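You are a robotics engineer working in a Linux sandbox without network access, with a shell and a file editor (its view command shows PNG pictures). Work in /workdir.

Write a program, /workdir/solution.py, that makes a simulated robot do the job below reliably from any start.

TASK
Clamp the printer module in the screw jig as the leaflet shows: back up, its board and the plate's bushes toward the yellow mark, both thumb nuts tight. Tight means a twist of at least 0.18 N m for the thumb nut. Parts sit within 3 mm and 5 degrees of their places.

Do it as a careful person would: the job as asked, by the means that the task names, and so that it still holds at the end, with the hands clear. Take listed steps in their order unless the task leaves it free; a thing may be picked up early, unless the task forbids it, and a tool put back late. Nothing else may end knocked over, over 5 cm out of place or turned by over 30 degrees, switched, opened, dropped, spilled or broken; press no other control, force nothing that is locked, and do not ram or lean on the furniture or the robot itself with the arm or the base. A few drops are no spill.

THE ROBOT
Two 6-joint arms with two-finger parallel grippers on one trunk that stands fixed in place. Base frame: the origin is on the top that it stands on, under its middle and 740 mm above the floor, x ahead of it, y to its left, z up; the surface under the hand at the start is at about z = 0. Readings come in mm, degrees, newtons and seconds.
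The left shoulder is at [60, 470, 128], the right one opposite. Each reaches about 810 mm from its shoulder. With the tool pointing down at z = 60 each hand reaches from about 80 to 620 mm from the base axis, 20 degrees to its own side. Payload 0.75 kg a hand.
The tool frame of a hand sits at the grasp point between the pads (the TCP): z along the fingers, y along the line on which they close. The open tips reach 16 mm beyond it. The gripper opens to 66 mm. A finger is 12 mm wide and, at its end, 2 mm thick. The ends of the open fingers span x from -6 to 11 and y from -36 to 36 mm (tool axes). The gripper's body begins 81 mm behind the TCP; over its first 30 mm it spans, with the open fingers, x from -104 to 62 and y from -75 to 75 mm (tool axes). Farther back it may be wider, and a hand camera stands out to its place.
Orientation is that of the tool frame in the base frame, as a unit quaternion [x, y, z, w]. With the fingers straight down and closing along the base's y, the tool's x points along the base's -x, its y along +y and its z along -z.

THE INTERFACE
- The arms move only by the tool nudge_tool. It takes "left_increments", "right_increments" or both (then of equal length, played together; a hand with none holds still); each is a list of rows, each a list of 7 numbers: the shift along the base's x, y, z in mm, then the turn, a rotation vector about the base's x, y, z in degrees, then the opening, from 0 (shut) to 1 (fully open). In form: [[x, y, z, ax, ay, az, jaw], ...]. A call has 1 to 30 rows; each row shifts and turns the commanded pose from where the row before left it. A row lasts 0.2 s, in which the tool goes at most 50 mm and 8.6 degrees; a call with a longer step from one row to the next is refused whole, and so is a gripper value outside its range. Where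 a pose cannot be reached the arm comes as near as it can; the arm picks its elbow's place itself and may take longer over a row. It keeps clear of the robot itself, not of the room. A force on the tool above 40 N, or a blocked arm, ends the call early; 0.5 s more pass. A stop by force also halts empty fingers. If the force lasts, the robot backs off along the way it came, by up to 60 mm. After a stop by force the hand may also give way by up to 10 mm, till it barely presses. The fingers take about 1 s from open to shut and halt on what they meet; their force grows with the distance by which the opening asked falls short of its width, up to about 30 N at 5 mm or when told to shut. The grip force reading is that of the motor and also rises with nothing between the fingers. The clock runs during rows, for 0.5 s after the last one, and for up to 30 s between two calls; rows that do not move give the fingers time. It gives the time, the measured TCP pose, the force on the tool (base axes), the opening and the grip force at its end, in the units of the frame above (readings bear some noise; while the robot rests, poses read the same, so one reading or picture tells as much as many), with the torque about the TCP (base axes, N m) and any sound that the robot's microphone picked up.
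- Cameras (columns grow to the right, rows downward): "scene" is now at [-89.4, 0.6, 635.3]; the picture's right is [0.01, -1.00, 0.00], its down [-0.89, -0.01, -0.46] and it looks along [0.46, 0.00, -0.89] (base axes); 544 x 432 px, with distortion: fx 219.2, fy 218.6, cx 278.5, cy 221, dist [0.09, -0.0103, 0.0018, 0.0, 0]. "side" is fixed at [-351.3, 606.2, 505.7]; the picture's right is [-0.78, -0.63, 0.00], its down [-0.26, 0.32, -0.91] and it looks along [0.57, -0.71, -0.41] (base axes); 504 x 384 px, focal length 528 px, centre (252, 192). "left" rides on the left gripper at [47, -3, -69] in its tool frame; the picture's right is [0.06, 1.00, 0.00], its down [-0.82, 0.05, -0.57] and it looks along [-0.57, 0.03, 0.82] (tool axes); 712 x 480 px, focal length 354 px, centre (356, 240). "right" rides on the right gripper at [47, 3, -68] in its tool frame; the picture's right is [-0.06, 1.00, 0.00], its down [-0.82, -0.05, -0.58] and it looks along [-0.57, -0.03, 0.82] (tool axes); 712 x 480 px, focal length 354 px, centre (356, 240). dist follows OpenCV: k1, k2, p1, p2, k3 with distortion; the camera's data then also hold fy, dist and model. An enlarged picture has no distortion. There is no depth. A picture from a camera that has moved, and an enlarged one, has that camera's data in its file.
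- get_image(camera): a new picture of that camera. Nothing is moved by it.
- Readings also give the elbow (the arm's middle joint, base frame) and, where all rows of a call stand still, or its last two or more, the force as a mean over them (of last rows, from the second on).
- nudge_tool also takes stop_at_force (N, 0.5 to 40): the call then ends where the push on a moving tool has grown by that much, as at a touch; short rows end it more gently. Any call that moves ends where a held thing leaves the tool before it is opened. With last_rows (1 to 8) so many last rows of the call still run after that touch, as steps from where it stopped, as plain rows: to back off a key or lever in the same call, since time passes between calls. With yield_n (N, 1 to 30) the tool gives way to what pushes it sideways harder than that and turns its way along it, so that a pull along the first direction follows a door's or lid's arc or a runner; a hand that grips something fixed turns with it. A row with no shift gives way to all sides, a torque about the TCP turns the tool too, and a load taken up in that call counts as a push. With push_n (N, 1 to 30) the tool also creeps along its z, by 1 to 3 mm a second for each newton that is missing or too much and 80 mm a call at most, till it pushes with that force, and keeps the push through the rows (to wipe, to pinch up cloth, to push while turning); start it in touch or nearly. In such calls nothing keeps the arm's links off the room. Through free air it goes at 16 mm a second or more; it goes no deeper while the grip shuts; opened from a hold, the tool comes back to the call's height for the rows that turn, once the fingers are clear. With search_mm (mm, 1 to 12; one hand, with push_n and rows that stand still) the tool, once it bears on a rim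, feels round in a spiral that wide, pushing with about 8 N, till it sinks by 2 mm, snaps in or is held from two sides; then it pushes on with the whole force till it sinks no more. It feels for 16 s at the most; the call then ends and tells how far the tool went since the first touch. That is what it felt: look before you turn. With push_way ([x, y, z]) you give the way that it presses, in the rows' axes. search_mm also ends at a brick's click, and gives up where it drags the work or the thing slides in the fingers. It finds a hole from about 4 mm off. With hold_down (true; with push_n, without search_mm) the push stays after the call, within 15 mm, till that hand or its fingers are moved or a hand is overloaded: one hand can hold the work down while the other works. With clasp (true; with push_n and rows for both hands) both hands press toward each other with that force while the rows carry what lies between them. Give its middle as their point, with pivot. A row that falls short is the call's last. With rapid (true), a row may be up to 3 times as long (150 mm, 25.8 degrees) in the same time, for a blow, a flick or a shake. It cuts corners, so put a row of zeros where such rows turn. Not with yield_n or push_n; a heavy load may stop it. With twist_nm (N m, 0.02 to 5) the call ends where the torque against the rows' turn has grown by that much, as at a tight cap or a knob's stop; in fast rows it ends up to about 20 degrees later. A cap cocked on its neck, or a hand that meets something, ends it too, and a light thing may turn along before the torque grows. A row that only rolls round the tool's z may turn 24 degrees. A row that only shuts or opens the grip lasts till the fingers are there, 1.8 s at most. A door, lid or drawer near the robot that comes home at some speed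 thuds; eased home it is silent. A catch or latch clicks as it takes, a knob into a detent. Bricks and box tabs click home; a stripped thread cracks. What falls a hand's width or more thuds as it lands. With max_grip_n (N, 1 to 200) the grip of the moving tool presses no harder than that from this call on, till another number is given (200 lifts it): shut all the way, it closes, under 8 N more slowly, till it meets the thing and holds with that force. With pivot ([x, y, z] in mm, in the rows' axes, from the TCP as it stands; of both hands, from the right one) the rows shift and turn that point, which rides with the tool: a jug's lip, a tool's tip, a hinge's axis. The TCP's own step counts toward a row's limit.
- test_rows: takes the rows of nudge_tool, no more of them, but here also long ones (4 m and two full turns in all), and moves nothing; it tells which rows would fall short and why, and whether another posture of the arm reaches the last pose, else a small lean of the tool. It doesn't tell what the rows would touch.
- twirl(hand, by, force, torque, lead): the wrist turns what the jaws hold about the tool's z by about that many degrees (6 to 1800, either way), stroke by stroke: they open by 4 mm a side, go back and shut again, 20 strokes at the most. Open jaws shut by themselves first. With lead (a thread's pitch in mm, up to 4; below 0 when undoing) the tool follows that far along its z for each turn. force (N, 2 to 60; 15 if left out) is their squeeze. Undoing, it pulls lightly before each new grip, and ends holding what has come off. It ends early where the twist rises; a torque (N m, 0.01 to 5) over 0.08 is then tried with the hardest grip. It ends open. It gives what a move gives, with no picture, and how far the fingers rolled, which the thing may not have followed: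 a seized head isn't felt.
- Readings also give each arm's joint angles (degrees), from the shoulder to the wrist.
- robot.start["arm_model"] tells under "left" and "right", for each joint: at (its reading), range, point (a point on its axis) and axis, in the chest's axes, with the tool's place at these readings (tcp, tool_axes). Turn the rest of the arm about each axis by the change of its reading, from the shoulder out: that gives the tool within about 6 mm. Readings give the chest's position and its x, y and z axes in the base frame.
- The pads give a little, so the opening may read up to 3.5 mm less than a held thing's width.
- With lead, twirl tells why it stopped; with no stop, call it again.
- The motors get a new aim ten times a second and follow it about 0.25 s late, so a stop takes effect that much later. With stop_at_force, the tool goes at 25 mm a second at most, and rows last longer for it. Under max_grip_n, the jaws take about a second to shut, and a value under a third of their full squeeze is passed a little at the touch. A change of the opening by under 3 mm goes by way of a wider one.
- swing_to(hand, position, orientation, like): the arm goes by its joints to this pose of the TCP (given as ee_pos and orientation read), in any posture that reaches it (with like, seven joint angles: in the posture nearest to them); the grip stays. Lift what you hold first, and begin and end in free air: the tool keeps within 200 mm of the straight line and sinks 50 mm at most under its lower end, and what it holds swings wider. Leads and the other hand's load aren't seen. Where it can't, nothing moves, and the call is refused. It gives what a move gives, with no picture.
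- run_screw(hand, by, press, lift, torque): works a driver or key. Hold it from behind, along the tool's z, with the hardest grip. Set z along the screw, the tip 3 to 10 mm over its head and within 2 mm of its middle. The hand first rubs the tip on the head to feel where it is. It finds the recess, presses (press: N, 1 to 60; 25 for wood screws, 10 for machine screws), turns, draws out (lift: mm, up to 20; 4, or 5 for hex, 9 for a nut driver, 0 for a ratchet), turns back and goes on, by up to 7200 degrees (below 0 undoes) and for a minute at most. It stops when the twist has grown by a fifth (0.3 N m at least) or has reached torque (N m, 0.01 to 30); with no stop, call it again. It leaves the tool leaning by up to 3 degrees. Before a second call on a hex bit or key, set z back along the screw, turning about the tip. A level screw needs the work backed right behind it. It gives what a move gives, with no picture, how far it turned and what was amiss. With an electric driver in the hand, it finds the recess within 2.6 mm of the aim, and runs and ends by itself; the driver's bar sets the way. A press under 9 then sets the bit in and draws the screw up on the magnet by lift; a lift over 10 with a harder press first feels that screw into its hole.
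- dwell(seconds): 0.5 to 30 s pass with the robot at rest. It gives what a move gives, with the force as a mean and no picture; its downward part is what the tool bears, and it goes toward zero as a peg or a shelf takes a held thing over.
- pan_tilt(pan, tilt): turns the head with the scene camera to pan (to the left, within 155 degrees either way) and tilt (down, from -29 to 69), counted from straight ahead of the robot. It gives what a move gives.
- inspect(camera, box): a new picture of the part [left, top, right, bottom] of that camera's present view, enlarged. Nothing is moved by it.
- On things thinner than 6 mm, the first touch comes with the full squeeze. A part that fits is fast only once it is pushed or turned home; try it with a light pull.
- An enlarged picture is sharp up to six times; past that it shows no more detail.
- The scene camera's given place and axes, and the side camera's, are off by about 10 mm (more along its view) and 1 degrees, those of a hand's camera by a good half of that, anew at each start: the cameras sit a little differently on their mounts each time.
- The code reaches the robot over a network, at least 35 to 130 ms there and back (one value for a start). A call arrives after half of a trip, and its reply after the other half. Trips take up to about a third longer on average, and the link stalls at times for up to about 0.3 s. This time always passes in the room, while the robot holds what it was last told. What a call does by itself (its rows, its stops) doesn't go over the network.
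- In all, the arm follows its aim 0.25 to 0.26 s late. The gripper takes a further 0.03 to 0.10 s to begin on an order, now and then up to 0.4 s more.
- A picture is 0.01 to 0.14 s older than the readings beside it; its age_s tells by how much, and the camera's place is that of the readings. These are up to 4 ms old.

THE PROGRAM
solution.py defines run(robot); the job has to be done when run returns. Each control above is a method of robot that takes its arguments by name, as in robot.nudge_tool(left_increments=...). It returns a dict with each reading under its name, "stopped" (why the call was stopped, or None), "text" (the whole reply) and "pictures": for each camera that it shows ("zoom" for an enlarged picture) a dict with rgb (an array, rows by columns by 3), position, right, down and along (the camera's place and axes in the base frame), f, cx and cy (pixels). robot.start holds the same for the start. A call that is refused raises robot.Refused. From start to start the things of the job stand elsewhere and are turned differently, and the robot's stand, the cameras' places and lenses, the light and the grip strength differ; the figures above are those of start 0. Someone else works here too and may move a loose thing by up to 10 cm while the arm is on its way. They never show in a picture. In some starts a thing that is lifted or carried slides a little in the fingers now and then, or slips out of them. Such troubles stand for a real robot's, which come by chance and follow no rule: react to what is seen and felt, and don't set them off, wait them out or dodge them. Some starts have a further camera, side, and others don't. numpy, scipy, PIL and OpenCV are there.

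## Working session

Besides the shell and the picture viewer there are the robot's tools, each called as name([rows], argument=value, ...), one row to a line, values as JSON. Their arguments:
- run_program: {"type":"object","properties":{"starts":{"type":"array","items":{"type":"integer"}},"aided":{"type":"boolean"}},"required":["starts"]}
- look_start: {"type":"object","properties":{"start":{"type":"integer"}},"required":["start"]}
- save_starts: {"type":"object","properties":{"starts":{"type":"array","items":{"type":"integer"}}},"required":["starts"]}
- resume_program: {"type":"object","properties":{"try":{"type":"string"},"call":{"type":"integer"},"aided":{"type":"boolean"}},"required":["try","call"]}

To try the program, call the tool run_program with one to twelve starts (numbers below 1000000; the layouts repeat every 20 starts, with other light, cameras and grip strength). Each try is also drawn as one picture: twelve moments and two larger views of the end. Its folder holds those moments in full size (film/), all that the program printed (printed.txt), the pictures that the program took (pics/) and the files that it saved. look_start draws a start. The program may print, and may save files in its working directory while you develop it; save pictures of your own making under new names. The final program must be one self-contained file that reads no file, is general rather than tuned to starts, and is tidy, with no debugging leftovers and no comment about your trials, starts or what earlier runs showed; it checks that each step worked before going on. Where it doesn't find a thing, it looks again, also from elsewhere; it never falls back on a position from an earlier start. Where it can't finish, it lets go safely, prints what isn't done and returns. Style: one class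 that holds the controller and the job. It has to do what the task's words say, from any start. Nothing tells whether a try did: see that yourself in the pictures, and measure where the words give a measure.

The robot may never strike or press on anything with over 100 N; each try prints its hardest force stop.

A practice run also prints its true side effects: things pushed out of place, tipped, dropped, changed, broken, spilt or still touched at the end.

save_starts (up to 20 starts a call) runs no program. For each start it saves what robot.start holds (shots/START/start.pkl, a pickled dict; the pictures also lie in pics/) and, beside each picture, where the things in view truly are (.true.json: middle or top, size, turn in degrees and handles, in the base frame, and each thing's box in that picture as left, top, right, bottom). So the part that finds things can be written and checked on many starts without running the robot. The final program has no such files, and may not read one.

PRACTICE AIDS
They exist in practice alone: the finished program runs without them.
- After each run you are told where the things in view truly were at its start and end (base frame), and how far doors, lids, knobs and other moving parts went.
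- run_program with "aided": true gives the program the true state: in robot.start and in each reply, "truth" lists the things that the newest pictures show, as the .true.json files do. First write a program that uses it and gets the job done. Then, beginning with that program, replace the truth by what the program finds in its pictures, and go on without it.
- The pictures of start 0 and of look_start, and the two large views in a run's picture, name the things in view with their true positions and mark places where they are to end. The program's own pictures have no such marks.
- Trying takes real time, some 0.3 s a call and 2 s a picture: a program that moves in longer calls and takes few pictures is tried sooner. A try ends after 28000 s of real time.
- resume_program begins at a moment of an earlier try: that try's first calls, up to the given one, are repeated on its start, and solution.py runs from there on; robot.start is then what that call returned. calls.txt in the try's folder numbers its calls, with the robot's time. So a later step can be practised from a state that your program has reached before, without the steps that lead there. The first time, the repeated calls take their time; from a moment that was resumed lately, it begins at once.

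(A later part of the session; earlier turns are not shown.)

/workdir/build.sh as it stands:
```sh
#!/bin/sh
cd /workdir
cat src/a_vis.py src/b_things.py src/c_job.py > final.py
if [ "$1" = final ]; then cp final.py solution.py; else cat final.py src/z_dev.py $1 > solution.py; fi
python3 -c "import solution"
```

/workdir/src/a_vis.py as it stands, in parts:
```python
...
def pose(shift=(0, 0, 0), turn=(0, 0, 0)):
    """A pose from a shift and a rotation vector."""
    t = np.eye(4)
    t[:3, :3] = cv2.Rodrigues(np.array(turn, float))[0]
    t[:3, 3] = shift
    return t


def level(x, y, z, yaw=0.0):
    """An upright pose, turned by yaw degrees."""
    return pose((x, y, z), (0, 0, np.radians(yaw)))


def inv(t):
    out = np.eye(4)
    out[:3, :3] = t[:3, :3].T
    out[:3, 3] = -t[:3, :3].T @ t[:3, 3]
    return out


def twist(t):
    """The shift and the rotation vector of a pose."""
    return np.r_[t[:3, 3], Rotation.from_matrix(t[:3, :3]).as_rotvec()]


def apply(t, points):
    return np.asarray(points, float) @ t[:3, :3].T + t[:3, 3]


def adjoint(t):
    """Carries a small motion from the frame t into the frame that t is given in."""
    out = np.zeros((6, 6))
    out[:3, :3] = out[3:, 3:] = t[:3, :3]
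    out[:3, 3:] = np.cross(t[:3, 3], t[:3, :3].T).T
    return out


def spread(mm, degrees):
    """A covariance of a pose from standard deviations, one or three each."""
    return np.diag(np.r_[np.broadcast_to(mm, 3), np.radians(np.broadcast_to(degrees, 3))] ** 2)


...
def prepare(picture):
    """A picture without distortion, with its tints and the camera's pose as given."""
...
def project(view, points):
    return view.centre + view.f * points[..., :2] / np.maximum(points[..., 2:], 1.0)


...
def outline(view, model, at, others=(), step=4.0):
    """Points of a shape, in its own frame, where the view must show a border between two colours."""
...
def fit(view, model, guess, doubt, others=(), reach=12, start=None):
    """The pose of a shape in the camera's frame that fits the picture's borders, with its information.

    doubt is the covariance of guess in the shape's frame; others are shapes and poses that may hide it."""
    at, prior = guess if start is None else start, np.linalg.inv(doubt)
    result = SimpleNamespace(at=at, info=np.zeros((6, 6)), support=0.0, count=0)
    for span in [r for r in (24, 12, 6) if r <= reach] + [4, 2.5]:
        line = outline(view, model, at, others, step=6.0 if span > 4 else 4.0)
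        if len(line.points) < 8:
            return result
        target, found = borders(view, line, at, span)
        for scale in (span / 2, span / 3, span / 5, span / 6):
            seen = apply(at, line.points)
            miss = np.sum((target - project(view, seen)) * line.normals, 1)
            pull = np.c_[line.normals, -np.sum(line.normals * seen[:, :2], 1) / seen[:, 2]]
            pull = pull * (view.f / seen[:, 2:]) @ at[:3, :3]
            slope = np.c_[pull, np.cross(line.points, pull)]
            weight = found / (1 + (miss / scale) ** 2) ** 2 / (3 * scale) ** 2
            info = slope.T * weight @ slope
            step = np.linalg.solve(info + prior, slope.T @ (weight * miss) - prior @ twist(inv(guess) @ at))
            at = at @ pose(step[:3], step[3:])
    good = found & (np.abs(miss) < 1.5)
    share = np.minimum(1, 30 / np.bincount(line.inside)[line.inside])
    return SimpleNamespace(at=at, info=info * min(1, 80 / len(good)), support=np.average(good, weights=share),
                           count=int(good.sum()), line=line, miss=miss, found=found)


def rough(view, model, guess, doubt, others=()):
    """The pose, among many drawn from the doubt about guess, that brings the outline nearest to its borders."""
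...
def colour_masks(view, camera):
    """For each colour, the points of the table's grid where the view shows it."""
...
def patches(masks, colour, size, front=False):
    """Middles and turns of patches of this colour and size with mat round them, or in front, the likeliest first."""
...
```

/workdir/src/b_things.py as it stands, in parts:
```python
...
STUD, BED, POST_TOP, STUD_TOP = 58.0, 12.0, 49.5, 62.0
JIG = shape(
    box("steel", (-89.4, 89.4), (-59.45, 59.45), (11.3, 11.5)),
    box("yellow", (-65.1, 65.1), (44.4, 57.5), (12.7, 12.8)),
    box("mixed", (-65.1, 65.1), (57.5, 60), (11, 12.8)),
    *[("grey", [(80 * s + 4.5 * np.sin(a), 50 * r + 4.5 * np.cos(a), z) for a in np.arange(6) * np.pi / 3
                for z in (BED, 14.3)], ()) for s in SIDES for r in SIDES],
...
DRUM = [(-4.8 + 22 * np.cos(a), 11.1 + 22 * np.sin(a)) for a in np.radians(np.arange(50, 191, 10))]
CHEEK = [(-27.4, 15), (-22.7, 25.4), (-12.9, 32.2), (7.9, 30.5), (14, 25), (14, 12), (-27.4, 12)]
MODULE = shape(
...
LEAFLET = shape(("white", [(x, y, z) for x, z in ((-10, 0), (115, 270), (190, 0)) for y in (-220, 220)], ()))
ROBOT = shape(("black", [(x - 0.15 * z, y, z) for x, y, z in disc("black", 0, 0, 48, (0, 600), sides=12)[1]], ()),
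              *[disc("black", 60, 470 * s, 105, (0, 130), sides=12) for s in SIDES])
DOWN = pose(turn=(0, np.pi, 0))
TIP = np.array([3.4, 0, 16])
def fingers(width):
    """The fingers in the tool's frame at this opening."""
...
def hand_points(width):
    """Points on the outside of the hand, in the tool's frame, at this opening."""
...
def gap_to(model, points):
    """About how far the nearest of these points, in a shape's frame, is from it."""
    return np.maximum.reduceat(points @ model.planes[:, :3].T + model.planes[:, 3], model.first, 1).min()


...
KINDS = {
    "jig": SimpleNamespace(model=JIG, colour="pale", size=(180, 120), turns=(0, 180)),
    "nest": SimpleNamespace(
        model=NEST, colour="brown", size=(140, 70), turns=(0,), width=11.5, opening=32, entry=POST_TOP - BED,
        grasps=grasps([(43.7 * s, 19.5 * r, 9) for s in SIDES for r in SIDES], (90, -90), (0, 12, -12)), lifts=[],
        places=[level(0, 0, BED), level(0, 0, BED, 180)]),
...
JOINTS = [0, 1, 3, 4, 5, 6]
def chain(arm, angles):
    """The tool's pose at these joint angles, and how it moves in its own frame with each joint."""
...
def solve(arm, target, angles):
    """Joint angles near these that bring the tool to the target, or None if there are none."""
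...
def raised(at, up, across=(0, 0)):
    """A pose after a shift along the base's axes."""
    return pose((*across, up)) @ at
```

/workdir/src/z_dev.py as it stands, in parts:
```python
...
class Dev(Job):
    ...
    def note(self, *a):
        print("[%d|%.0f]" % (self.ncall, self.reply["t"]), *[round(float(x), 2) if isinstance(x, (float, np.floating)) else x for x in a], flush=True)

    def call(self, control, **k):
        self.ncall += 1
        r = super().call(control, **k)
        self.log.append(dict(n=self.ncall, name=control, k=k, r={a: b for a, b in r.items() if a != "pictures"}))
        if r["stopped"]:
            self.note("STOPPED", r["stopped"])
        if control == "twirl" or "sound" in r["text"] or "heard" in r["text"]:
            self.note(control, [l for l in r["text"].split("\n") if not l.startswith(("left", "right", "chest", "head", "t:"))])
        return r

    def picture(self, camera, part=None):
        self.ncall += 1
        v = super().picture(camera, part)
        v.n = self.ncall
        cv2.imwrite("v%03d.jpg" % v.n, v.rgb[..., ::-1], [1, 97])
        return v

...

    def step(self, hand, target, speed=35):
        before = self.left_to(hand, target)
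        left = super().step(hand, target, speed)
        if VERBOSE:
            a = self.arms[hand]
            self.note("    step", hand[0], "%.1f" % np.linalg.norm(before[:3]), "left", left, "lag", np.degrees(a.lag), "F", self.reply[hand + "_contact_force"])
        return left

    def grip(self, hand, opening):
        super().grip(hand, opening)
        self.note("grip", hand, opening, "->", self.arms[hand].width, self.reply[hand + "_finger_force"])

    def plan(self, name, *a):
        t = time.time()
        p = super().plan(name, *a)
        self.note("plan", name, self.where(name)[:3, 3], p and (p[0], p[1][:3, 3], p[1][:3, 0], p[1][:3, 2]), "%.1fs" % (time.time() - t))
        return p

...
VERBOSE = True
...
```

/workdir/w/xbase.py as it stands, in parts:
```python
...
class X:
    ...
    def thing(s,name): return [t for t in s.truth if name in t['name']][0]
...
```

View /workdir/w/m.png

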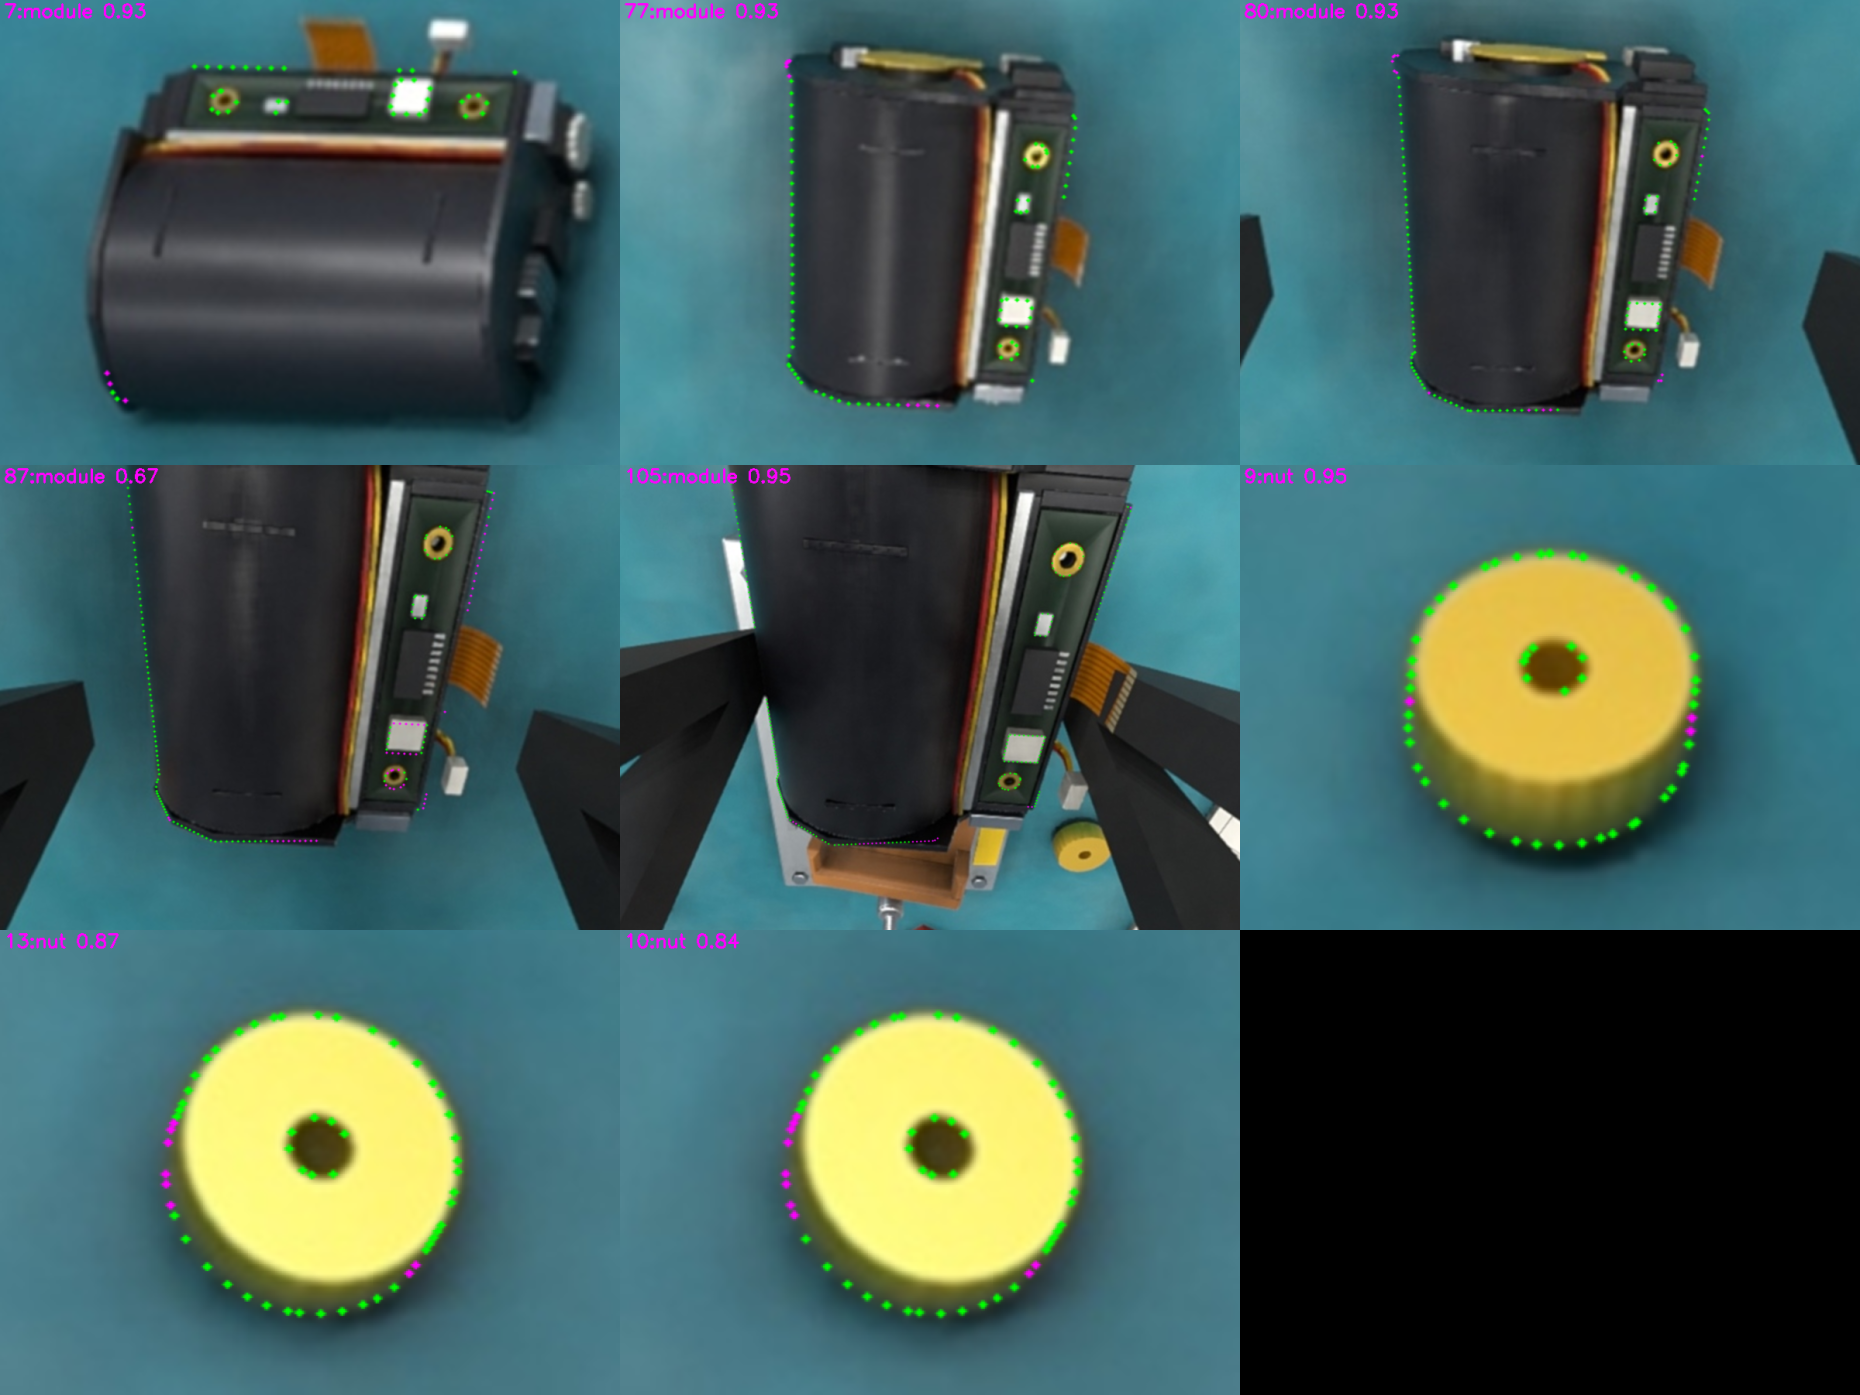

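```bash
cd /workdir && python3 - <<'E'
s=open('src/b_things.py').read()
s=s.replace("(-12.9, 32.2), (7.9, 30.5), (14, 25)","(-12.9, 32.2), (9, 32), (14, 25)")
open('src/b_things.py','w').write(s)
s=open('src/a_vis.py').read()
s=s.replace('''    share = np.minimum(1, 30 / np.bincount(line.inside)[line.inside])
    return SimpleNamespace(at=at, info=info * min(1, 80 / len(good)), support=np.average(good, weights=share),
                           count=int(good.sum()), line=line, miss=miss, found=found)''','''    share, worth = np.minimum(1, 30 / np.bincount(line.inside)[line.inside]), min(1, 80 / len(good))
    return SimpleNamespace(at=at, info=worth * info, pull=worth * (info + prior) @ twist(inv(guess) @ at),
                           support=np.average(good, weights=share), count=int(good.sum()), line=line, miss=miss, found=found)''')
s=s.replace("result = SimpleNamespace(at=at, info=np.zeros((6, 6)), support=0.0, count=0)","result = SimpleNamespace(at=at, support=0.0, count=0)")
open('src/a_vis.py','w').write(s)
E
cat > src/c_job.py <<'E'


# ---------------------------------------------------------------- the controller and the job

HANDS = ("left", "right")
NUTS = ("nut 1", "nut 2")
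LOOSE = ("nest", "module", "plate") + NUTS
FRAMES = HANDS + ("head", "left camera", "right camera", "scene camera", "jig", "leaflet") + LOOSE
SLOT = {name: slice(6 * n, 6 * n + 6) for n, name in enumerate(FRAMES)}
PARK = {"left": pose((340, 370, 236)) @ DOWN, "right": pose((340, -370, 236)) @ DOWN}
TRAVEL = 112.0      # height of the TCP that clears the jig with a thing in hand
ON_TABLE = spread((12, 12, 0.2), (0.1, 0.1, 6))

# By how many degrees friction and sag keep each joint's aim off it after it has turned down, and up.
LAGS = np.array([[-0.12, -0.47, -0.85, -0.17, -0.25, -0.15], [0.12, -0.12, 0.1, 0.17, 0.25, 0.15]])
SHOULDER_LAG = 0.0042       # more degrees for each mm of reach, when it lifts


def kind_of(name):
    return KINDS[name.split()[0]]


class Job:
    """Keeps one estimate of where the hands, the cameras and the things are, and does the job with it.

    Each frame hangs on a parent by a pose; a hand's unknowns are the errors of its joint readings.
    Every picture corrects them all, by their joint covariance."""

    def __init__(self, robot):
        self.robot, self.reply = robot, robot.start
        self.parent, self.within, self.done = {}, {}, {}
        self.doubt = np.zeros((6 * len(FRAMES), 6 * len(FRAMES)))
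        self.arms = {hand: self.new_arm(hand) for hand in HANDS}
        self.overview = self.masks = None
        self.put("head", None, np.eye(4), spread(0, 0))
        self.put("scene camera", "head", np.eye(4), spread(10, 1))
        for hand, arm in self.arms.items():
            self.put(hand + " camera", hand, arm.mount, spread((3.5, 3.5, 7), 0.4))
            self.loosen(hand, np.diag(np.radians([2.5] * 6) ** 2))

    def new_arm(self, hand):
        start = self.robot.start
        model, chest = start["arm_model"][hand], np.array(start["chest position"])
        axes, tool = np.array(model["axis"])[JOINTS], pose(model["tcp"] + chest)
        tool[:3, :3] = Rotation.from_matrix(np.transpose(model["tool_axes"])).as_matrix()
        lens = prepare(start["pictures"][hand])
        arm = SimpleNamespace(points=np.array(model["point"])[JOINTS] + chest, tool=tool,
                              axes=axes / np.linalg.norm(axes, axis=1)[:, None], rest=np.radians(model["at"])[JOINTS],
                              limits=np.radians(model["range"])[JOINTS], offsets=np.zeros(6), habit=np.zeros((2, 6)),
                              opening=66.0, width=start[hand + "_grip_width"], lens=lens,
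                              mount=inv(self.reading(hand)) @ lens.given)
        arm.angles = arm.aim = solve(arm, self.reading(hand), arm.rest)
        return arm

    # ------------------------------------------------------------ the estimate

    def locate(self, name):
        """A frame's pose in the base frame, and how it moves with the unknowns."""
        slope = np.zeros((6, len(self.doubt)))
        if name is None:
            return np.eye(4), slope
        if name in HANDS:
            arm = self.arms[name]
            at, slope[:, SLOT[name]] = chain(arm, arm.angles + arm.offsets)
            return at, slope
        at, slope = self.locate(self.parent[name])
        slope = adjoint(inv(self.within[name])) @ slope
        slope[:, SLOT[name]] += np.eye(6)
        return at @ self.within[name], slope

    def between(self, frame, name):
        """The pose of name in frame, and how it moves with the unknowns."""
        (first, first_slope), (second, second_slope) = self.locate(frame), self.locate(name)
        at = inv(first) @ second
        return at, second_slope - adjoint(inv(at)) @ first_slope

    def where(self, name, frame=None):
        return self.between(frame, name)[0]

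    def loosen(self, name, doubt):
        self.doubt[SLOT[name], SLOT[name]] += doubt

    def put(self, name, parent, at, doubt):
        """Forgets what was known of a frame and sets it anew."""
        self.parent[name], self.within[name] = parent, at
        self.doubt[SLOT[name]] = self.doubt[:, SLOT[name]] = 0
        self.loosen(name, doubt)

    def forget(self, name):
        self.parent.pop(name, None)
        self.within.pop(name, None)

    def hang(self, name, parent, doubt):
        """From now on a thing moves with this parent; the change may have shifted it by the doubt."""
        change = np.eye(len(self.doubt))
        at, change[SLOT[name]] = self.between(parent, name)
        self.parent[name], self.within[name] = parent, at
        self.doubt = change @ self.doubt @ change.T
        self.loosen(name, doubt)

    def expect(self, frame, name):
        """Where name should be seen in frame, the doubt about that, and the gain for what is seen."""
        at, slope = self.between(frame, name)
        doubt = slope @ self.doubt @ slope.T + spread(0.15, 0.12)
        return at, doubt, self.doubt @ slope.T @ np.linalg.inv(doubt), slope

    def learn(self, frame, name, seen):
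        """Takes in a fit of name in frame."""
        guess, doubt, gain, slope = self.expect(frame, name)
        shift = slope @ gain @ np.linalg.solve(np.linalg.inv(doubt) + seen.info, seen.pull)
        for _ in range(3):
            at, _, step_gain, _ = self.expect(frame, name)
            step = step_gain @ twist(inv(at) @ guess @ pose(shift[:3], shift[3:]))
            for hand, arm in self.arms.items():
                arm.offsets = arm.offsets + step[SLOT[hand]]
            for other in self.within:
                self.within[other] = self.within[other] @ pose(step[SLOT[other]][:3], step[SLOT[other]][3:])
        _, doubt, gain, _ = self.expect(frame, name)
        self.doubt -= gain @ (doubt - np.linalg.inv(np.linalg.inv(doubt) + seen.info)) @ gain.T
        self.doubt = (self.doubt + self.doubt.T) / 2

    # ------------------------------------------------------------ seeing

    def model(self, name):
        if name in HANDS:
            return fingers(self.arms[name].width)
        return LEAFLET if name == "leaflet" else kind_of(name).model

    def picture(self, camera, part=None):
        """A new view from a camera, or of a part of its picture, enlarged."""
        if part is None:
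            view = prepare(self.robot.get_image(camera=camera)["pictures"][camera])
        else:
            view = prepare(self.robot.inspect(camera=camera, box=[int(edge) for edge in part])["pictures"]["zoom"])
        view.camera = camera + " camera"
        if camera == "scene":
            self.within["head"] = view.given
        return view

    def examine(self, view, name):
        """The fit of a thing in a view, near where it is expected."""
        guess, doubt = self.expect(view.camera, name)[:2]
        doubt = doubt + spread(0.6, 0.5)
        near = [other for other in HANDS + ("jig",) + LOOSE if other != name and (
            view.camera == other + " camera"
            or other in self.within and np.linalg.norm(self.where(other, name)[:3, 3]) < 200)]
        model, others = self.model(name), [(self.model(other), self.where(other, view.camera)) for other in near]
        seen = fit(view, model, guess, doubt, others, reach=6, start=rough(view, model, guess, doubt, others))
        miss = twist(inv(guess) @ seen.at)
        seen.surprise = np.sqrt(miss @ np.linalg.solve(doubt, miss))
        seen.good = seen.support > 0.55 and seen.count >= 16 and seen.surprise < 7
        return seen

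    def sight(self, view, name):
        """Whether the view shows a thing about where it is expected; if so, the estimate takes it in."""
        seen = self.examine(view, name)
        if seen.good:
            self.learn(view.camera, name, seen)
        return seen.good

    def close_view(self, point):
        """An enlarged view from the head of what is round a point."""
        x, y = project(self.overview, apply(self.where(None, "scene camera"), point))
        half = np.array([1.26, 1]) * 125 * self.overview.f / np.linalg.norm(point - self.where("head")[:3, 3])
        x, y = np.clip((x, y), half, self.overview.size - half)
        return self.picture("scene", (x - half[0], y - half[1], x + half[0], y + half[1]))

    def find(self, name):
        """Finds a thing on the table among the patches of its colour in the overview."""
        kind, best = kind_of(name), None
        twins = [self.where(other)[:2, 3] for other in self.within if name in NUTS and other in NUTS]
        for x, y, turn, _ in patches(self.masks, kind.colour, kind.size):
            if best is not None and best[0] > 0.7 or any(np.hypot(*(twin - (x, y))) < 24 for twin in twins):
                continue
            view = self.close_view(np.array([x, y, 10]))
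            for extra in kind.turns:
                guess = level(x, y, 0, turn + extra) @ pose((0, -7.5 * (name == "plate"), 0))
                self.put(name, None, guess, ON_TABLE)
                seen = self.examine(view, name)
                spot = (self.where(view.camera) @ seen.at)[:2, 3]
                if seen.good and (best is None or seen.support > best[0]) and all(
                        np.hypot(*(twin - spot)) > 20 for twin in twins):
                    best = seen.support, guess, seen
        if best is None:
            self.forget(name)
            return False
        self.put(name, None, best[1], ON_TABLE)
        self.learn("scene camera", name, best[2])
        return True

    def survey(self, names):
        """With the hands out of the way, finds these things with the head camera, from other angles if need be."""
        for hand in HANDS:
            self.park(hand)
        for name in names:
            self.forget(name)
        for pan, tilt in ((0, 60), (25, 55), (-25, 55), (0, 69)):
            self.call("pan_tilt", pan=pan, tilt=tilt)
            self.overview = self.picture("scene")
            self.masks = colour_masks(self.overview, self.where("scene camera"))
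            for x, y, turn, _ in patches(self.masks, "pale", (20, 400), front=True)[:1]:
                self.put("leaflet", None, level(x, y, 0, turn), spread(0, 0))
            names = [name for name in names if not self.find(name)]
            if not names:
                break

    def calibrate(self, hand):
        """Learns from the look of the fingers how the hand's camera really sits."""
        for opening in (20, 66):
            self.grip(hand, opening)
            self.sight(self.picture(hand), hand)

    # ------------------------------------------------------------ moving

    def reading(self, hand):
        at = pose(self.reply[hand + "_ee_pos"])
        at[:3, :3] = Rotation.from_quat(self.reply[hand + "_orientation"]).as_matrix()
        return at

    def call(self, control, **arguments):
        """Works a control and takes in the readings; the farther an arm has gone, the less its errors are known."""
        self.reply = getattr(self.robot, control)(**arguments)
        for hand, arm in self.arms.items():
            moved = twist(inv(chain(arm, arm.angles)[0]) @ self.reading(hand))
            drift = 0.15 ** 2 * np.linalg.norm(moved[:3]) / 100 + 0.1 ** 2 * np.linalg.norm(moved[3:])
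            self.loosen(hand, np.eye(6) * np.radians(1) ** 2 * drift)
            read = np.radians(self.reply[hand + "_joint angles"])[JOINTS]
            angles = solve(arm, self.reading(hand), read)
            arm.angles, arm.width = read if angles is None else angles, self.reply[hand + "_grip_width"]
        return self.reply

    def posture(self, hand, target, bend=27):
        """The joint readings with which the tool truly is at the target, or None if that is out of easy reach."""
        arm = self.arms[hand]
        angles = solve(arm, target, arm.rest)
        if angles is None:
            return None
        angles = angles - arm.offsets
        within = np.all(np.abs(angles - arm.limits.mean(1)) < np.ptp(arm.limits, axis=1) / 2 - np.radians(5))
        return angles if within and angles[2] > np.radians(bend) and abs(angles[3]) < 1.3 else None

    def lags(self, hand, angles):
        """How far each joint's aim is off it after it has turned down, and after it has turned up."""
        arm, lags = self.arms[hand], LAGS.copy()
        wrist = apply(chain(arm, angles)[0] @ inv(arm.tool), arm.points[4])
        lags[0, 1] -= SHOULDER_LAG * np.hypot(*(wrist - arm.points[1])[:2])
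        return np.radians(lags) + arm.habit

    def drive(self, hand, aims, **options):
        """Leads the arm's aim through these joint angles, a row each or as many as it takes. Whether none stopped."""
        arm, rows = self.arms[hand], []
        poses = [chain(arm, angles)[0] for angles in [arm.aim] + aims]
        for a, b in zip(poses, poses[1:]):
            row = np.r_[b[:3, 3] - a[:3, 3], np.degrees(a[:3, :3] @ twist(inv(a) @ b)[3:])]
            parts = int(max(np.linalg.norm(row[:3]) / 48, np.linalg.norm(row[3:]) / 8.4)) + 1
            rows += [[*row / parts, arm.opening / 66]] * parts
        for first in range(0, len(rows), 30):
            if self.call("nudge_tool", **{hand + "_increments": rows[first:first + 30]}, **options)["stopped"]:
                arm.aim = arm.angles
                return False
        arm.aim = aims[-1]
        return True

    def follow(self, hand, path, free=True):
        """Leads the joints along a path, each aimed ahead by its lag; moves in free air refine the lags."""
        arm, aims, each = self.arms[hand], [], np.arange(6)
        last, lag, way, run = arm.angles, arm.aim - arm.angles, np.zeros(6, int), np.zeros(6)
        for angles in path:
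            moves, up = np.abs(angles - last) > np.radians(0.06), (angles > last).astype(int)
            run = np.where(moves, run * (up == way) + np.abs(angles - last), run)
            way, last = np.where(moves, up, way), np.where(moves, angles, last)
            lag = np.where(run > 0, self.lags(hand, angles)[way, each], lag)
            aims.append(angles + lag)
        whole = self.drive(hand, aims + aims[-1:])
        if whole and free:
            short = np.clip(path[-1] - arm.angles, -0.006, 0.006)
            arm.habit[way, each] += 0.4 * short * np.minimum(1, run / np.radians(0.5))
        return whole

    def step(self, hand, target, speed=35, free=True):
        """One straight move toward a true pose. Gives what is left to go."""
        arm, want = self.arms[hand], self.posture(hand, target, bend=16)
        if want is None:
            raise RuntimeError(f"the {hand} hand cannot reach where it has to go")
        start, miss, path = arm.angles, want - arm.angles, []
        ends = [chain(arm, angles)[0][:3, 3] for angles in (start, want)]
        rows = int(1.5 * max(np.linalg.norm(ends[1] - ends[0]) / speed, np.degrees(np.abs(miss).max()) / 7)) + 2
        for share in (1 - np.cos(np.linspace(0, np.pi, rows + 1)[1:])) / 2:
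            at = chain(arm, start + share * miss)[0]
            at[:3, 3] = ends[0] + share * (ends[1] - ends[0])
            angles = solve(arm, at, start + share * miss)
            path.append(start + share * miss if angles is None else angles)
        if not self.follow(hand, path, free) and free:
            raise RuntimeError(f"the {hand} arm was stopped")
        return self.left_to(hand, target)

    def left_to(self, hand, target):
        """The shift and the turn, in the base's axes, from the finger tips to where the target puts them."""
        at = self.where(hand)
        return np.r_[apply(target, TIP) - apply(at, TIP), np.degrees(at[:3, :3] @ twist(inv(at) @ target)[3:])]

    def go(self, hand, target, within=1.0, tries=4, speed=35):
        """Moves straight to a true pose, again and again until the hand is within so many mm of it."""
        for _ in range(tries):
            if np.linalg.norm(self.left_to(hand, target) * (1, 1, 0.4, 0.6, 0.6, 0.8)) < within:
                break
            self.step(hand, target, speed)

    def travel(self, hand, target, within=3.0):
        """Goes to a true pose by way of a height that clears the things on the table."""
        at = self.where(hand)
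        if np.linalg.norm(self.left_to(hand, target)[[0, 1, 5]]) > 25:
            for corner in (at, target):
                if corner[2, 3] < TRAVEL - 5:
                    self.go(hand, self.feasible(hand, raised(corner, TRAVEL - corner[2, 3])), 6, 2)
        self.go(hand, target, within)

    def park(self, hand):
        if np.linalg.norm(self.left_to(hand, PARK[hand])[:3]) > 60:
            self.travel(hand, PARK[hand], 10)

    def swing(self, hand, at):
        """Swings the arm to a pose as read, which also makes its aim known."""
        arm = self.arms[hand]
        self.call("swing_to", hand=hand, position=at[:3, 3].tolist(),
                  orientation=Rotation.from_matrix(at[:3, :3]).as_quat().tolist())
        arm.aim = solve(arm, at, arm.angles)

    def feasible(self, hand, target):
        """The target, leaning toward the shoulder as far as is needed to reach it."""
        toward = self.arms[hand].points[1] - target[:3, 3]
        axis = np.cross((0, 0, 1), toward) / np.hypot(*toward[:2])
        for lean in np.radians(np.arange(0, 41, 4)):
            at = pose(target[:3, 3]) @ pose(turn=axis * lean) @ pose(-target[:3, 3]) @ target
            if self.posture(hand, at) is not None:
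                return at
        return target

    def grip(self, hand, opening):
        arm = self.arms[hand]
        arm.opening = float(np.clip(opening, 0, 66))
        self.drive(hand, [arm.aim] * 2)

    def ease(self, hand):
        """Takes the strain off the joints, which their friction then holds where they are."""
        arm = self.arms[hand]
        self.drive(hand, [arm.angles + self.lags(hand, arm.angles).mean(0)] * 2)

    # ------------------------------------------------------------ planning

    def clearance(self, target, opening, without):
        """How far the hand at this pose stays from everything but these things."""
        points = apply(target, hand_points(opening))
        gaps = [gap_to(self.model(name), apply(inv(self.where(name)), points)) for name in ("jig", "leaflet") + LOOSE
                if name in self.within and name not in without]
        return min(gaps + [gap_to(ROBOT, points), points[:, 2].min() + 3])

    def strain(self, hand, target, opening, without):
        """A cost for working at this pose: it grows with a straight elbow, a wound-up wrist and things nearby."""
        low, high = self.posture(hand, target), self.posture(hand, raised(target, 35))
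        if low is None or high is None:
            return np.inf
        tight = max(0, 8 - self.clearance(target, opening, without))
        return max(0, 55 - np.degrees(high[2])) / 10 + (low[5] / 2.4) ** 4 + tight ** 2 / 20

    def plan(self, name, at, places, options):
        """The cost, hand, grasp and place of the cheapest way to take a thing at this pose to one of the places."""
        kind, best = kind_of(name), (np.inf, None, None, None)
        for hand in HANDS:
            for grasp, cost in options:
                if cost < best[0]:
                    cost += self.strain(hand, at @ grasp, kind.opening, [name])
                for place in places:
                    if cost < best[0]:
                        total = cost + self.strain(hand, place @ grasp, kind.width + 6, [name])
                        best = min(best, (total, hand, grasp, place), key=lambda way: way[0])
        return best

    # ------------------------------------------------------------ handling

    def pick(self, hand, name, grasp):
        """Takes a thing from where it lies, looking at it on the way down."""
        self.park(HANDS[hand == "left"])
        self.arms[hand].opening = kind_of(name).opening
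        for height, back in ((130, 35), (65, 20), (30, 0)):
            target = self.where(name) @ grasp
            self.travel(hand, self.feasible(hand, raised(target, height, back * target[:2, 0])), 1 + height / 25)
            if not self.sight(self.picture(hand), name):
                raise RuntimeError(f"the {name} is not where it was")
        target = self.where(name) @ grasp
        self.go(hand, raised(target, 26), 1.2)
        self.go(hand, raised(target, 8), 1.2, 2, 12)
        self.go(hand, target, 1.2, 2, 12)
        self.ease(hand)
        self.grip(hand, 0)
        self.hang(name, hand, spread(1.2, 1.5))
        self.go(hand, raised(self.where(hand), 25), 3, 1, 12)
        self.check_hold(hand, name, self.picture(hand))

    def check_hold(self, hand, name, view):
        """Makes sure that a thing is still in the hand; the estimate follows it if it has slid."""
        if abs(self.arms[hand].width - kind_of(name).width) < 7:
            for doubt in (spread(0.3, 0.4), spread(4, 6)):
                self.loosen(name, doubt)
                if self.sight(view, name):
                    return
        raise RuntimeError(f"the {name} is not in the hand")

    def look_down(self, hand, name):
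        """A look at the held thing and the jig."""
        view = self.picture(hand)
        self.check_hold(hand, name, view)
        self.sight(view, "jig")
        if "plate" in self.done:
            self.sight(view, "plate")

    def carrying(self, hand, name, place, up=0.0, across=(0, 0)):
        """The tool's pose that brings the held thing above its place in the jig."""
        return raised(self.where("jig") @ place @ self.where(hand, name), up, across)

    def lookouts(self, hand, name, place, up):
        """Two shifts from above a thing's place from which the camera sees most of the jig past the held thing."""
        rated, mount = [], self.where(hand + " camera", hand)
        others = [(self.model(hand), inv(mount)), (self.model(name), self.where(name, hand + " camera"))]
        for across in [(reach * np.cos(a), reach * np.sin(a)) for reach in (40, 80) for a in np.arange(8) * np.pi / 4]:
            at = self.carrying(hand, name, place, up, across)
            if self.posture(hand, at) is not None and self.clearance(at, 66, [name]) > 8:
                fixed = [(self.model(other), inv(at @ mount) @ self.where(other)) for other in self.done]
                line = outline(self.arms[hand].lens, JIG, inv(at @ mount) @ self.where("jig"), others + fixed, step=12)
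                extent = np.linalg.det(np.cov(line.points[:, :2].T)) ** 0.25 if len(line.points) > 8 else 0
                rated.append((len(line.points) * extent / (1 + np.hypot(*across) / 200), across))
        rated = [across for _, across in sorted(rated, reverse=True)]
        return [a for a in rated if np.hypot(*np.subtract(a, rated[0])) > 60][:1] + rated[:1]

    def approach(self, hand, name, place):
        """Brings the held thing over its place, by way of looks at the jig from around it."""
        up = max(STUD_TOP + 16 - place[2, 3], 26)
        for n, across in enumerate(self.lookouts(hand, name, place, up) + [(0, 0)]):
            (self.go if n else self.travel)(hand, self.carrying(hand, name, place, up, across), 3)
            self.look_down(hand, name)

    def sink(self, hand, name, place, low):
        """Lowers the held thing in short steps to this height over its place, or till it bears on something."""
        height = self.height(name, place)
        for goal in np.linspace(height, low, int((height - low) / 4) + 2)[1:]:
            if self.step(hand, self.carrying(hand, name, place, goal), 6, free=False)[2] < -3:
                break
        return self.height(name, place)

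    def height(self, name, place):
        return self.where(name, "jig")[2, 3] - place[2, 3]

    def feel(self, hand, push, search):
        arm = self.arms[hand]
        down = chain(arm, self.posture(hand, raised(self.where(hand), -5), 10))[0][:3, 3] - self.reading(hand)[:3, 3]
        self.drive(hand, [arm.aim] * 5, push_n=push, search_mm=search, push_way=(down / np.linalg.norm(down)).tolist())
        self.resync(hand)

    def resync(self, hand):
        arm = self.arms[hand]
        arm.aim = arm.angles + self.lags(hand, arm.angles).mean(0)

    def insert(self, hand, name, place):
        kind = kind_of(name)
        for _ in range(4):
            self.go(hand, self.carrying(hand, name, place, kind.entry + 8), 1.5, speed=20)
            self.look_down(hand, name)
            self.go(hand, self.carrying(hand, name, place, kind.entry + 3), 0.6, 6)
            height = self.sink(hand, name, place, -5)
            self.look_down(hand, name)
            self.note("sank to", height, self.height(name, place), self.off(name, place))
            if self.height(name, place) < kind.entry - 3 or name in NUTS:
                return

    def off(self, name, place):
        return twist(inv(place) @ self.where(name, "jig")) * (1, 1, 1, 57.3, 57.3, 57.3)

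    def release(self, hand, name, parent):
        """Eases off, opens and draws the hand up."""
        self.ease(hand)
        self.hang(name, parent, spread(0.7, 0.7))
        self.grip(hand, kind_of(name).opening)
        self.go(hand, raised(self.where(hand), 12), 3, 1, 6)
        self.go(hand, raised(self.where(hand), 20), 3, 1, 12)
        self.go(hand, self.feasible(hand, raised(self.where(hand), max(10, TRAVEL - self.where(hand)[2, 3]))), 4, 1)

    def install(self, name):
        kind, jig = kind_of(name), self.where("jig")
        places = kind.places
        if name in NUTS:
            places = [sorted(places, key=lambda place: -(jig @ place)[1, 3])[len(set(NUTS) & set(self.done))]]
        cost, hand, grasp, place = self.plan(name, self.where(name), [jig @ place for place in places], kind.grasps)
        place = inv(jig) @ place
        self.pick(hand, name, grasp)
        if name in NUTS:
            place = place @ inv(grasp) @ inv(self.where(hand, name) @ inv(grasp)) @ self.where(hand, name) @ inv(grasp) @ grasp
        self.approach(hand, name, place)
        self.insert(hand, name, place)
        if name in NUTS:
            self.ease(hand)
            self.checkpoint("nut")
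            for _ in range(3):
                self.call("twirl", hand=hand, by=1800, force=20, torque=0.3, lead=1.0)
                if "twist" in self.reply["text"]:
                    break
            self.resync(hand)
        self.release(hand, name, "jig")
        self.grip(hand, 66)
        view = self.picture(hand)
        self.sight(view, "jig")
        self.loosen(name, spread(2, 2))
        self.sight(view, name)
        self.note("placed", name, self.off(name, place))
        self.done[name] = place

    def work(self):
        for hand in HANDS:
            self.swing(hand, PARK[hand])
        self.survey(("jig",) + LOOSE)
        for hand in HANDS:
            self.calibrate(hand)
        for _ in range(10):
            left = [name for name in LOOSE if name not in self.done]
            if not left:
                break
            name = left[0] if left[0] not in NUTS else max(left, key=lambda nut: self.where(nut)[1, 3])
            try:
                self.install(name)
            except RuntimeError as trouble:
                print(trouble)
                if self.parent[name] in HANDS:
                    return
                self.survey(left)
        for hand in HANDS:
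            self.park(hand)


def run(robot):
    Job(robot).work()
E
python3 - <<'E'
s=open('/workdir/src/c_job.py').read()
s=s.replace('''        if name in NUTS:
            place = place @ inv(grasp) @ inv(self.where(hand, name) @ inv(grasp)) @ self.where(hand, name) @ inv(grasp) @ grasp
''','')
s=s.replace('''            places = [sorted(places, key=lambda place: -(jig @ place)[1, 3])[len(set(NUTS) & set(self.done))]]
''','''            stud = sorted(places, key=lambda place: -(jig @ place)[1, 3])[len(set(NUTS) & set(self.done))]
            places = [stud @ level(0, 0, 0, turn) for turn in range(0, 360, 30)]
''')
open('/workdir/src/c_job.py','w').write(s)
s=open('/workdir/src/z_dev.py').read()
a=s.index('    def step('); b=s.index('    def grip(')
s=s[:a]+'''    def step(self, hand, target, speed=35, free=True):
        before = self.left_to(hand, target)
        left = super().step(hand, target, speed, free)
        if VERBOSE:
            a = self.arms[hand]
            self.note("    step", hand[0], "%.1f" % np.linalg.norm(before[:3]), "left", left, "lag", np.degrees(a.aim - a.angles), "F", self.reply[hand + "_contact_force"])
        return left

    def drive(self, hand, aims, **k):
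        a = self.arms[hand]; q0, aim0 = a.angles, a.aim
        ok = super().drive(hand, aims, **k)
        self.log[-1].update(hand=hand, q0=q0, aim0=aim0, q=a.angles, aim=a.aim, habit=a.habit.copy(), opts=k)
        return ok

    def checkpoint(self, tag):
        state = {k: v for k, v in self.__dict__.items() if k not in ("robot", "log", "fits", "reply")}
        pickle.dump(state, open("state_%d.pkl" % self.ncall, "wb"))
        self.note("checkpoint", tag)

'''+s[b:]
s=s.replace('''self.where(name)[:3, 3], p and (p[0], p[1][:3, 3], p[1][:3, 0], p[1][:3, 2]),''','''self.where(name)[:3, 3], p[:2], p[1] and (p[2][:3, 3], p[2][:3, 0], p[2][:3, 2]),''')
s=s.replace('''if control == "twirl" or''','''if control == "twirl" or "push_n" in k or''')
s=s.replace('v.rgb[..., ::-1], [1, 97]','v.rgb[..., ::-1].round().astype(np.uint8), [1, 97]')
open('/workdir/src/z_dev.py','w').write(s)
E
cd /workdir; ./build.sh
```

```text
(no output)
```

run_program(starts=[0], aided=true)

```text
start 0: the program ran to its end; ended at 219 s after 176 calls; force stops 0; side effects: none; picture: runs/008_start0/film.png
truly, at the start (base frame, mm): module nest middle [175.0, 164.0, 11.0], turned -137.0 degrees; bare printer module middle [300.0, 241.0, 16.0], turned 87.0 degrees; guide plate middle [329.0, -197.0, 11.0], turned -39.0 degrees; thumb nut middle [115.0, -110.0, 8.0], turned 167.0 degrees; thumb nut middle [367.0, -41.0, 8.0], turned 12.0 degrees; screw jig leaflet middle [531.0, 17.0, 133.0], turned -91.0 degrees; solder reel middle [465.0, -410.0, 15.0], turned 130.0 degrees; top case middle [265.0, 500.0, 16.0], turned -88.0 degrees; pink display cloth middle [544.0, 438.0, 20.0]
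truly, at the end (base frame, mm): module nest middle [265.0, 10.0, 23.0], turned -90.0 degrees; bare printer module middle [268.0, 10.0, 33.0], turned 90.0 degrees; guide plate middle [272.0, 10.0, 60.0], turned -90.0 degrees; thumb nut middle [115.0, -110.0, 8.0], turned 167.0 degrees; thumb nut middle [367.0, -41.0, 8.0], turned 12.0 degrees; screw jig leaflet middle [531.0, 17.0, 133.0], turned -91.0 degrees; top case middle [265.0, 500.0, 16.0], turned -88.0 degrees; pink display cloth middle [544.0, 438.0, 20.0]; printer cover middle [415.0, 610.0, 18.0], turned -86.0 degrees; display middle [315.0, 625.0, 5.0], turned -93.0 degrees; keypad middle [220.0, 625.0, 7.0], turned -85.0 degrees
1  -0.14 -0.04 -0.21] F [0.9, 1.6, 4.8]
[166|208]     step r 3.4 left [ 0.2   0.2   1.43 -0.02  0.1   0.2 ] lag [ 0.05 -0.26 -0.37 -0.06  0.19 -0.17] F [2.7, 4.8, 4.7]
[167|209]     step r 2.0 left [ 0.2   0.1  -1.97 -0.02  0.1   0.2 ] lag [-0.   -0.13 -0.3   0.21 -0.37 -0.56] F [-3.6, -12.2, 2.2]
[168|211]     step r 5.4 left [ 0.12 -0.02 -4.92 -0.25  0.33  0.12] lag [-0.1   0.24 -0.02  0.34 -0.36 -0.55] F [3.4, 8.7, 16.4]
[169|211]   see plate r sup 0.66 n 262 sur 0.74 [ 0.22 -0.04  0.15 -0.03 -0.43 -0.03] 
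[169|211]   see jig r sup 0.97 n 74 sur 0.95 [ 0.42  0.19  0.46  0.02 -0.29 -0.2 ] 
[169|211] sank to -0.08 -0.38 [-0.31 -0.19 -0.38  0.31 -0.05 -0.07]
[171|213] grip right 52 -> 52.3 0.0
[172|215]     step r 12.0 left [ 0.99 -0.14 -1.45 -0.01 -0.26 -0.07] lag [-0.04 -2.64 -0.72 -0.15  0.07 -0.01] F [-0.4, -0.3, -6.8]
[173|217]     step r 20.0 left [-0.08  0.1  -0.73 -0.02  0.08  0.05] lag [-0.05 -2.59 -0.84 -0.08  0.23 -0.08] F [0.9, 1.6, -5.2]
[174|218]     step r 10.0 left [-0.08 -0.06  0.36  0.11  0.1   0.08] lag [-0.1  -2.72 -0.75  0.06  0.19 -0.22] F [0.7, -0.3, -6.2]
[175|219] grip right 66 -> 66.1 0.0
[176|219]   see jig r sup 0.96 n 47 sur 0.8 [-0.62 -0.31 -0.29  0.02  0.18 -0.1 ] 
[176|219]   see plate r sup 0.9 n 248 sur 0.34 [ 0.04 -0.01  0.34 -0.6  -0.28 -0.03] 
[176|219] placed plate [-0.29 -0.23  0.01 -0.32 -0.35 -0.09]
[176|219] plan nut 1 [364.91 -40.01  -0.  ] (inf, None) None 1.7s
Traceback (most recent call last):
  File "solution.py", line 1072, in run
    job.work()
    ~~~~~~~~^^
  File "solution.py", line 976, in work
    self.install(name)
    ~~~~~~~~~~~~^^^^^^
  File "solution.py", line 943, in install
    place = inv(jig) @ place
            ~~~~~~~~~^~~~~~~
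ValueError: matmul: Input operand 1 does not have enough dimensions (has 0, gufunc core with signature (n?,k),(k,m?)->(n?,m?) requires 1)
Traceback (most recent call last):
  File "solution.py", line 1072, in run
    job.work()
    ~~~~~~~~^^
  File "solution.py", line 976, in work
    self.install(name)
    ~~~~~~~~~~~~^^^^^^
  File "solution.py", line 943, in install
    place = inv(jig) @ place
            ~~~~~~~~~^~~~~~~
ValueError: matmul: Input operand 1 does not have enough dimensions (has 0, gufunc core with signature (n?,k),(k,m?)->(n?,m?) requires 1)

[176|219] left offsets [-1.65 -0.3   0.58  2.57  3.27 -1.33] mount [ 1.11  3.22 11.12  0.25  0.78 -0.02]
[176|219] right offsets [-0.99 -0.89  0.65  4.84 -0.37  2.79] mount [ 0.84 -3.76  1.09  0.03  0.24  0.37]
```

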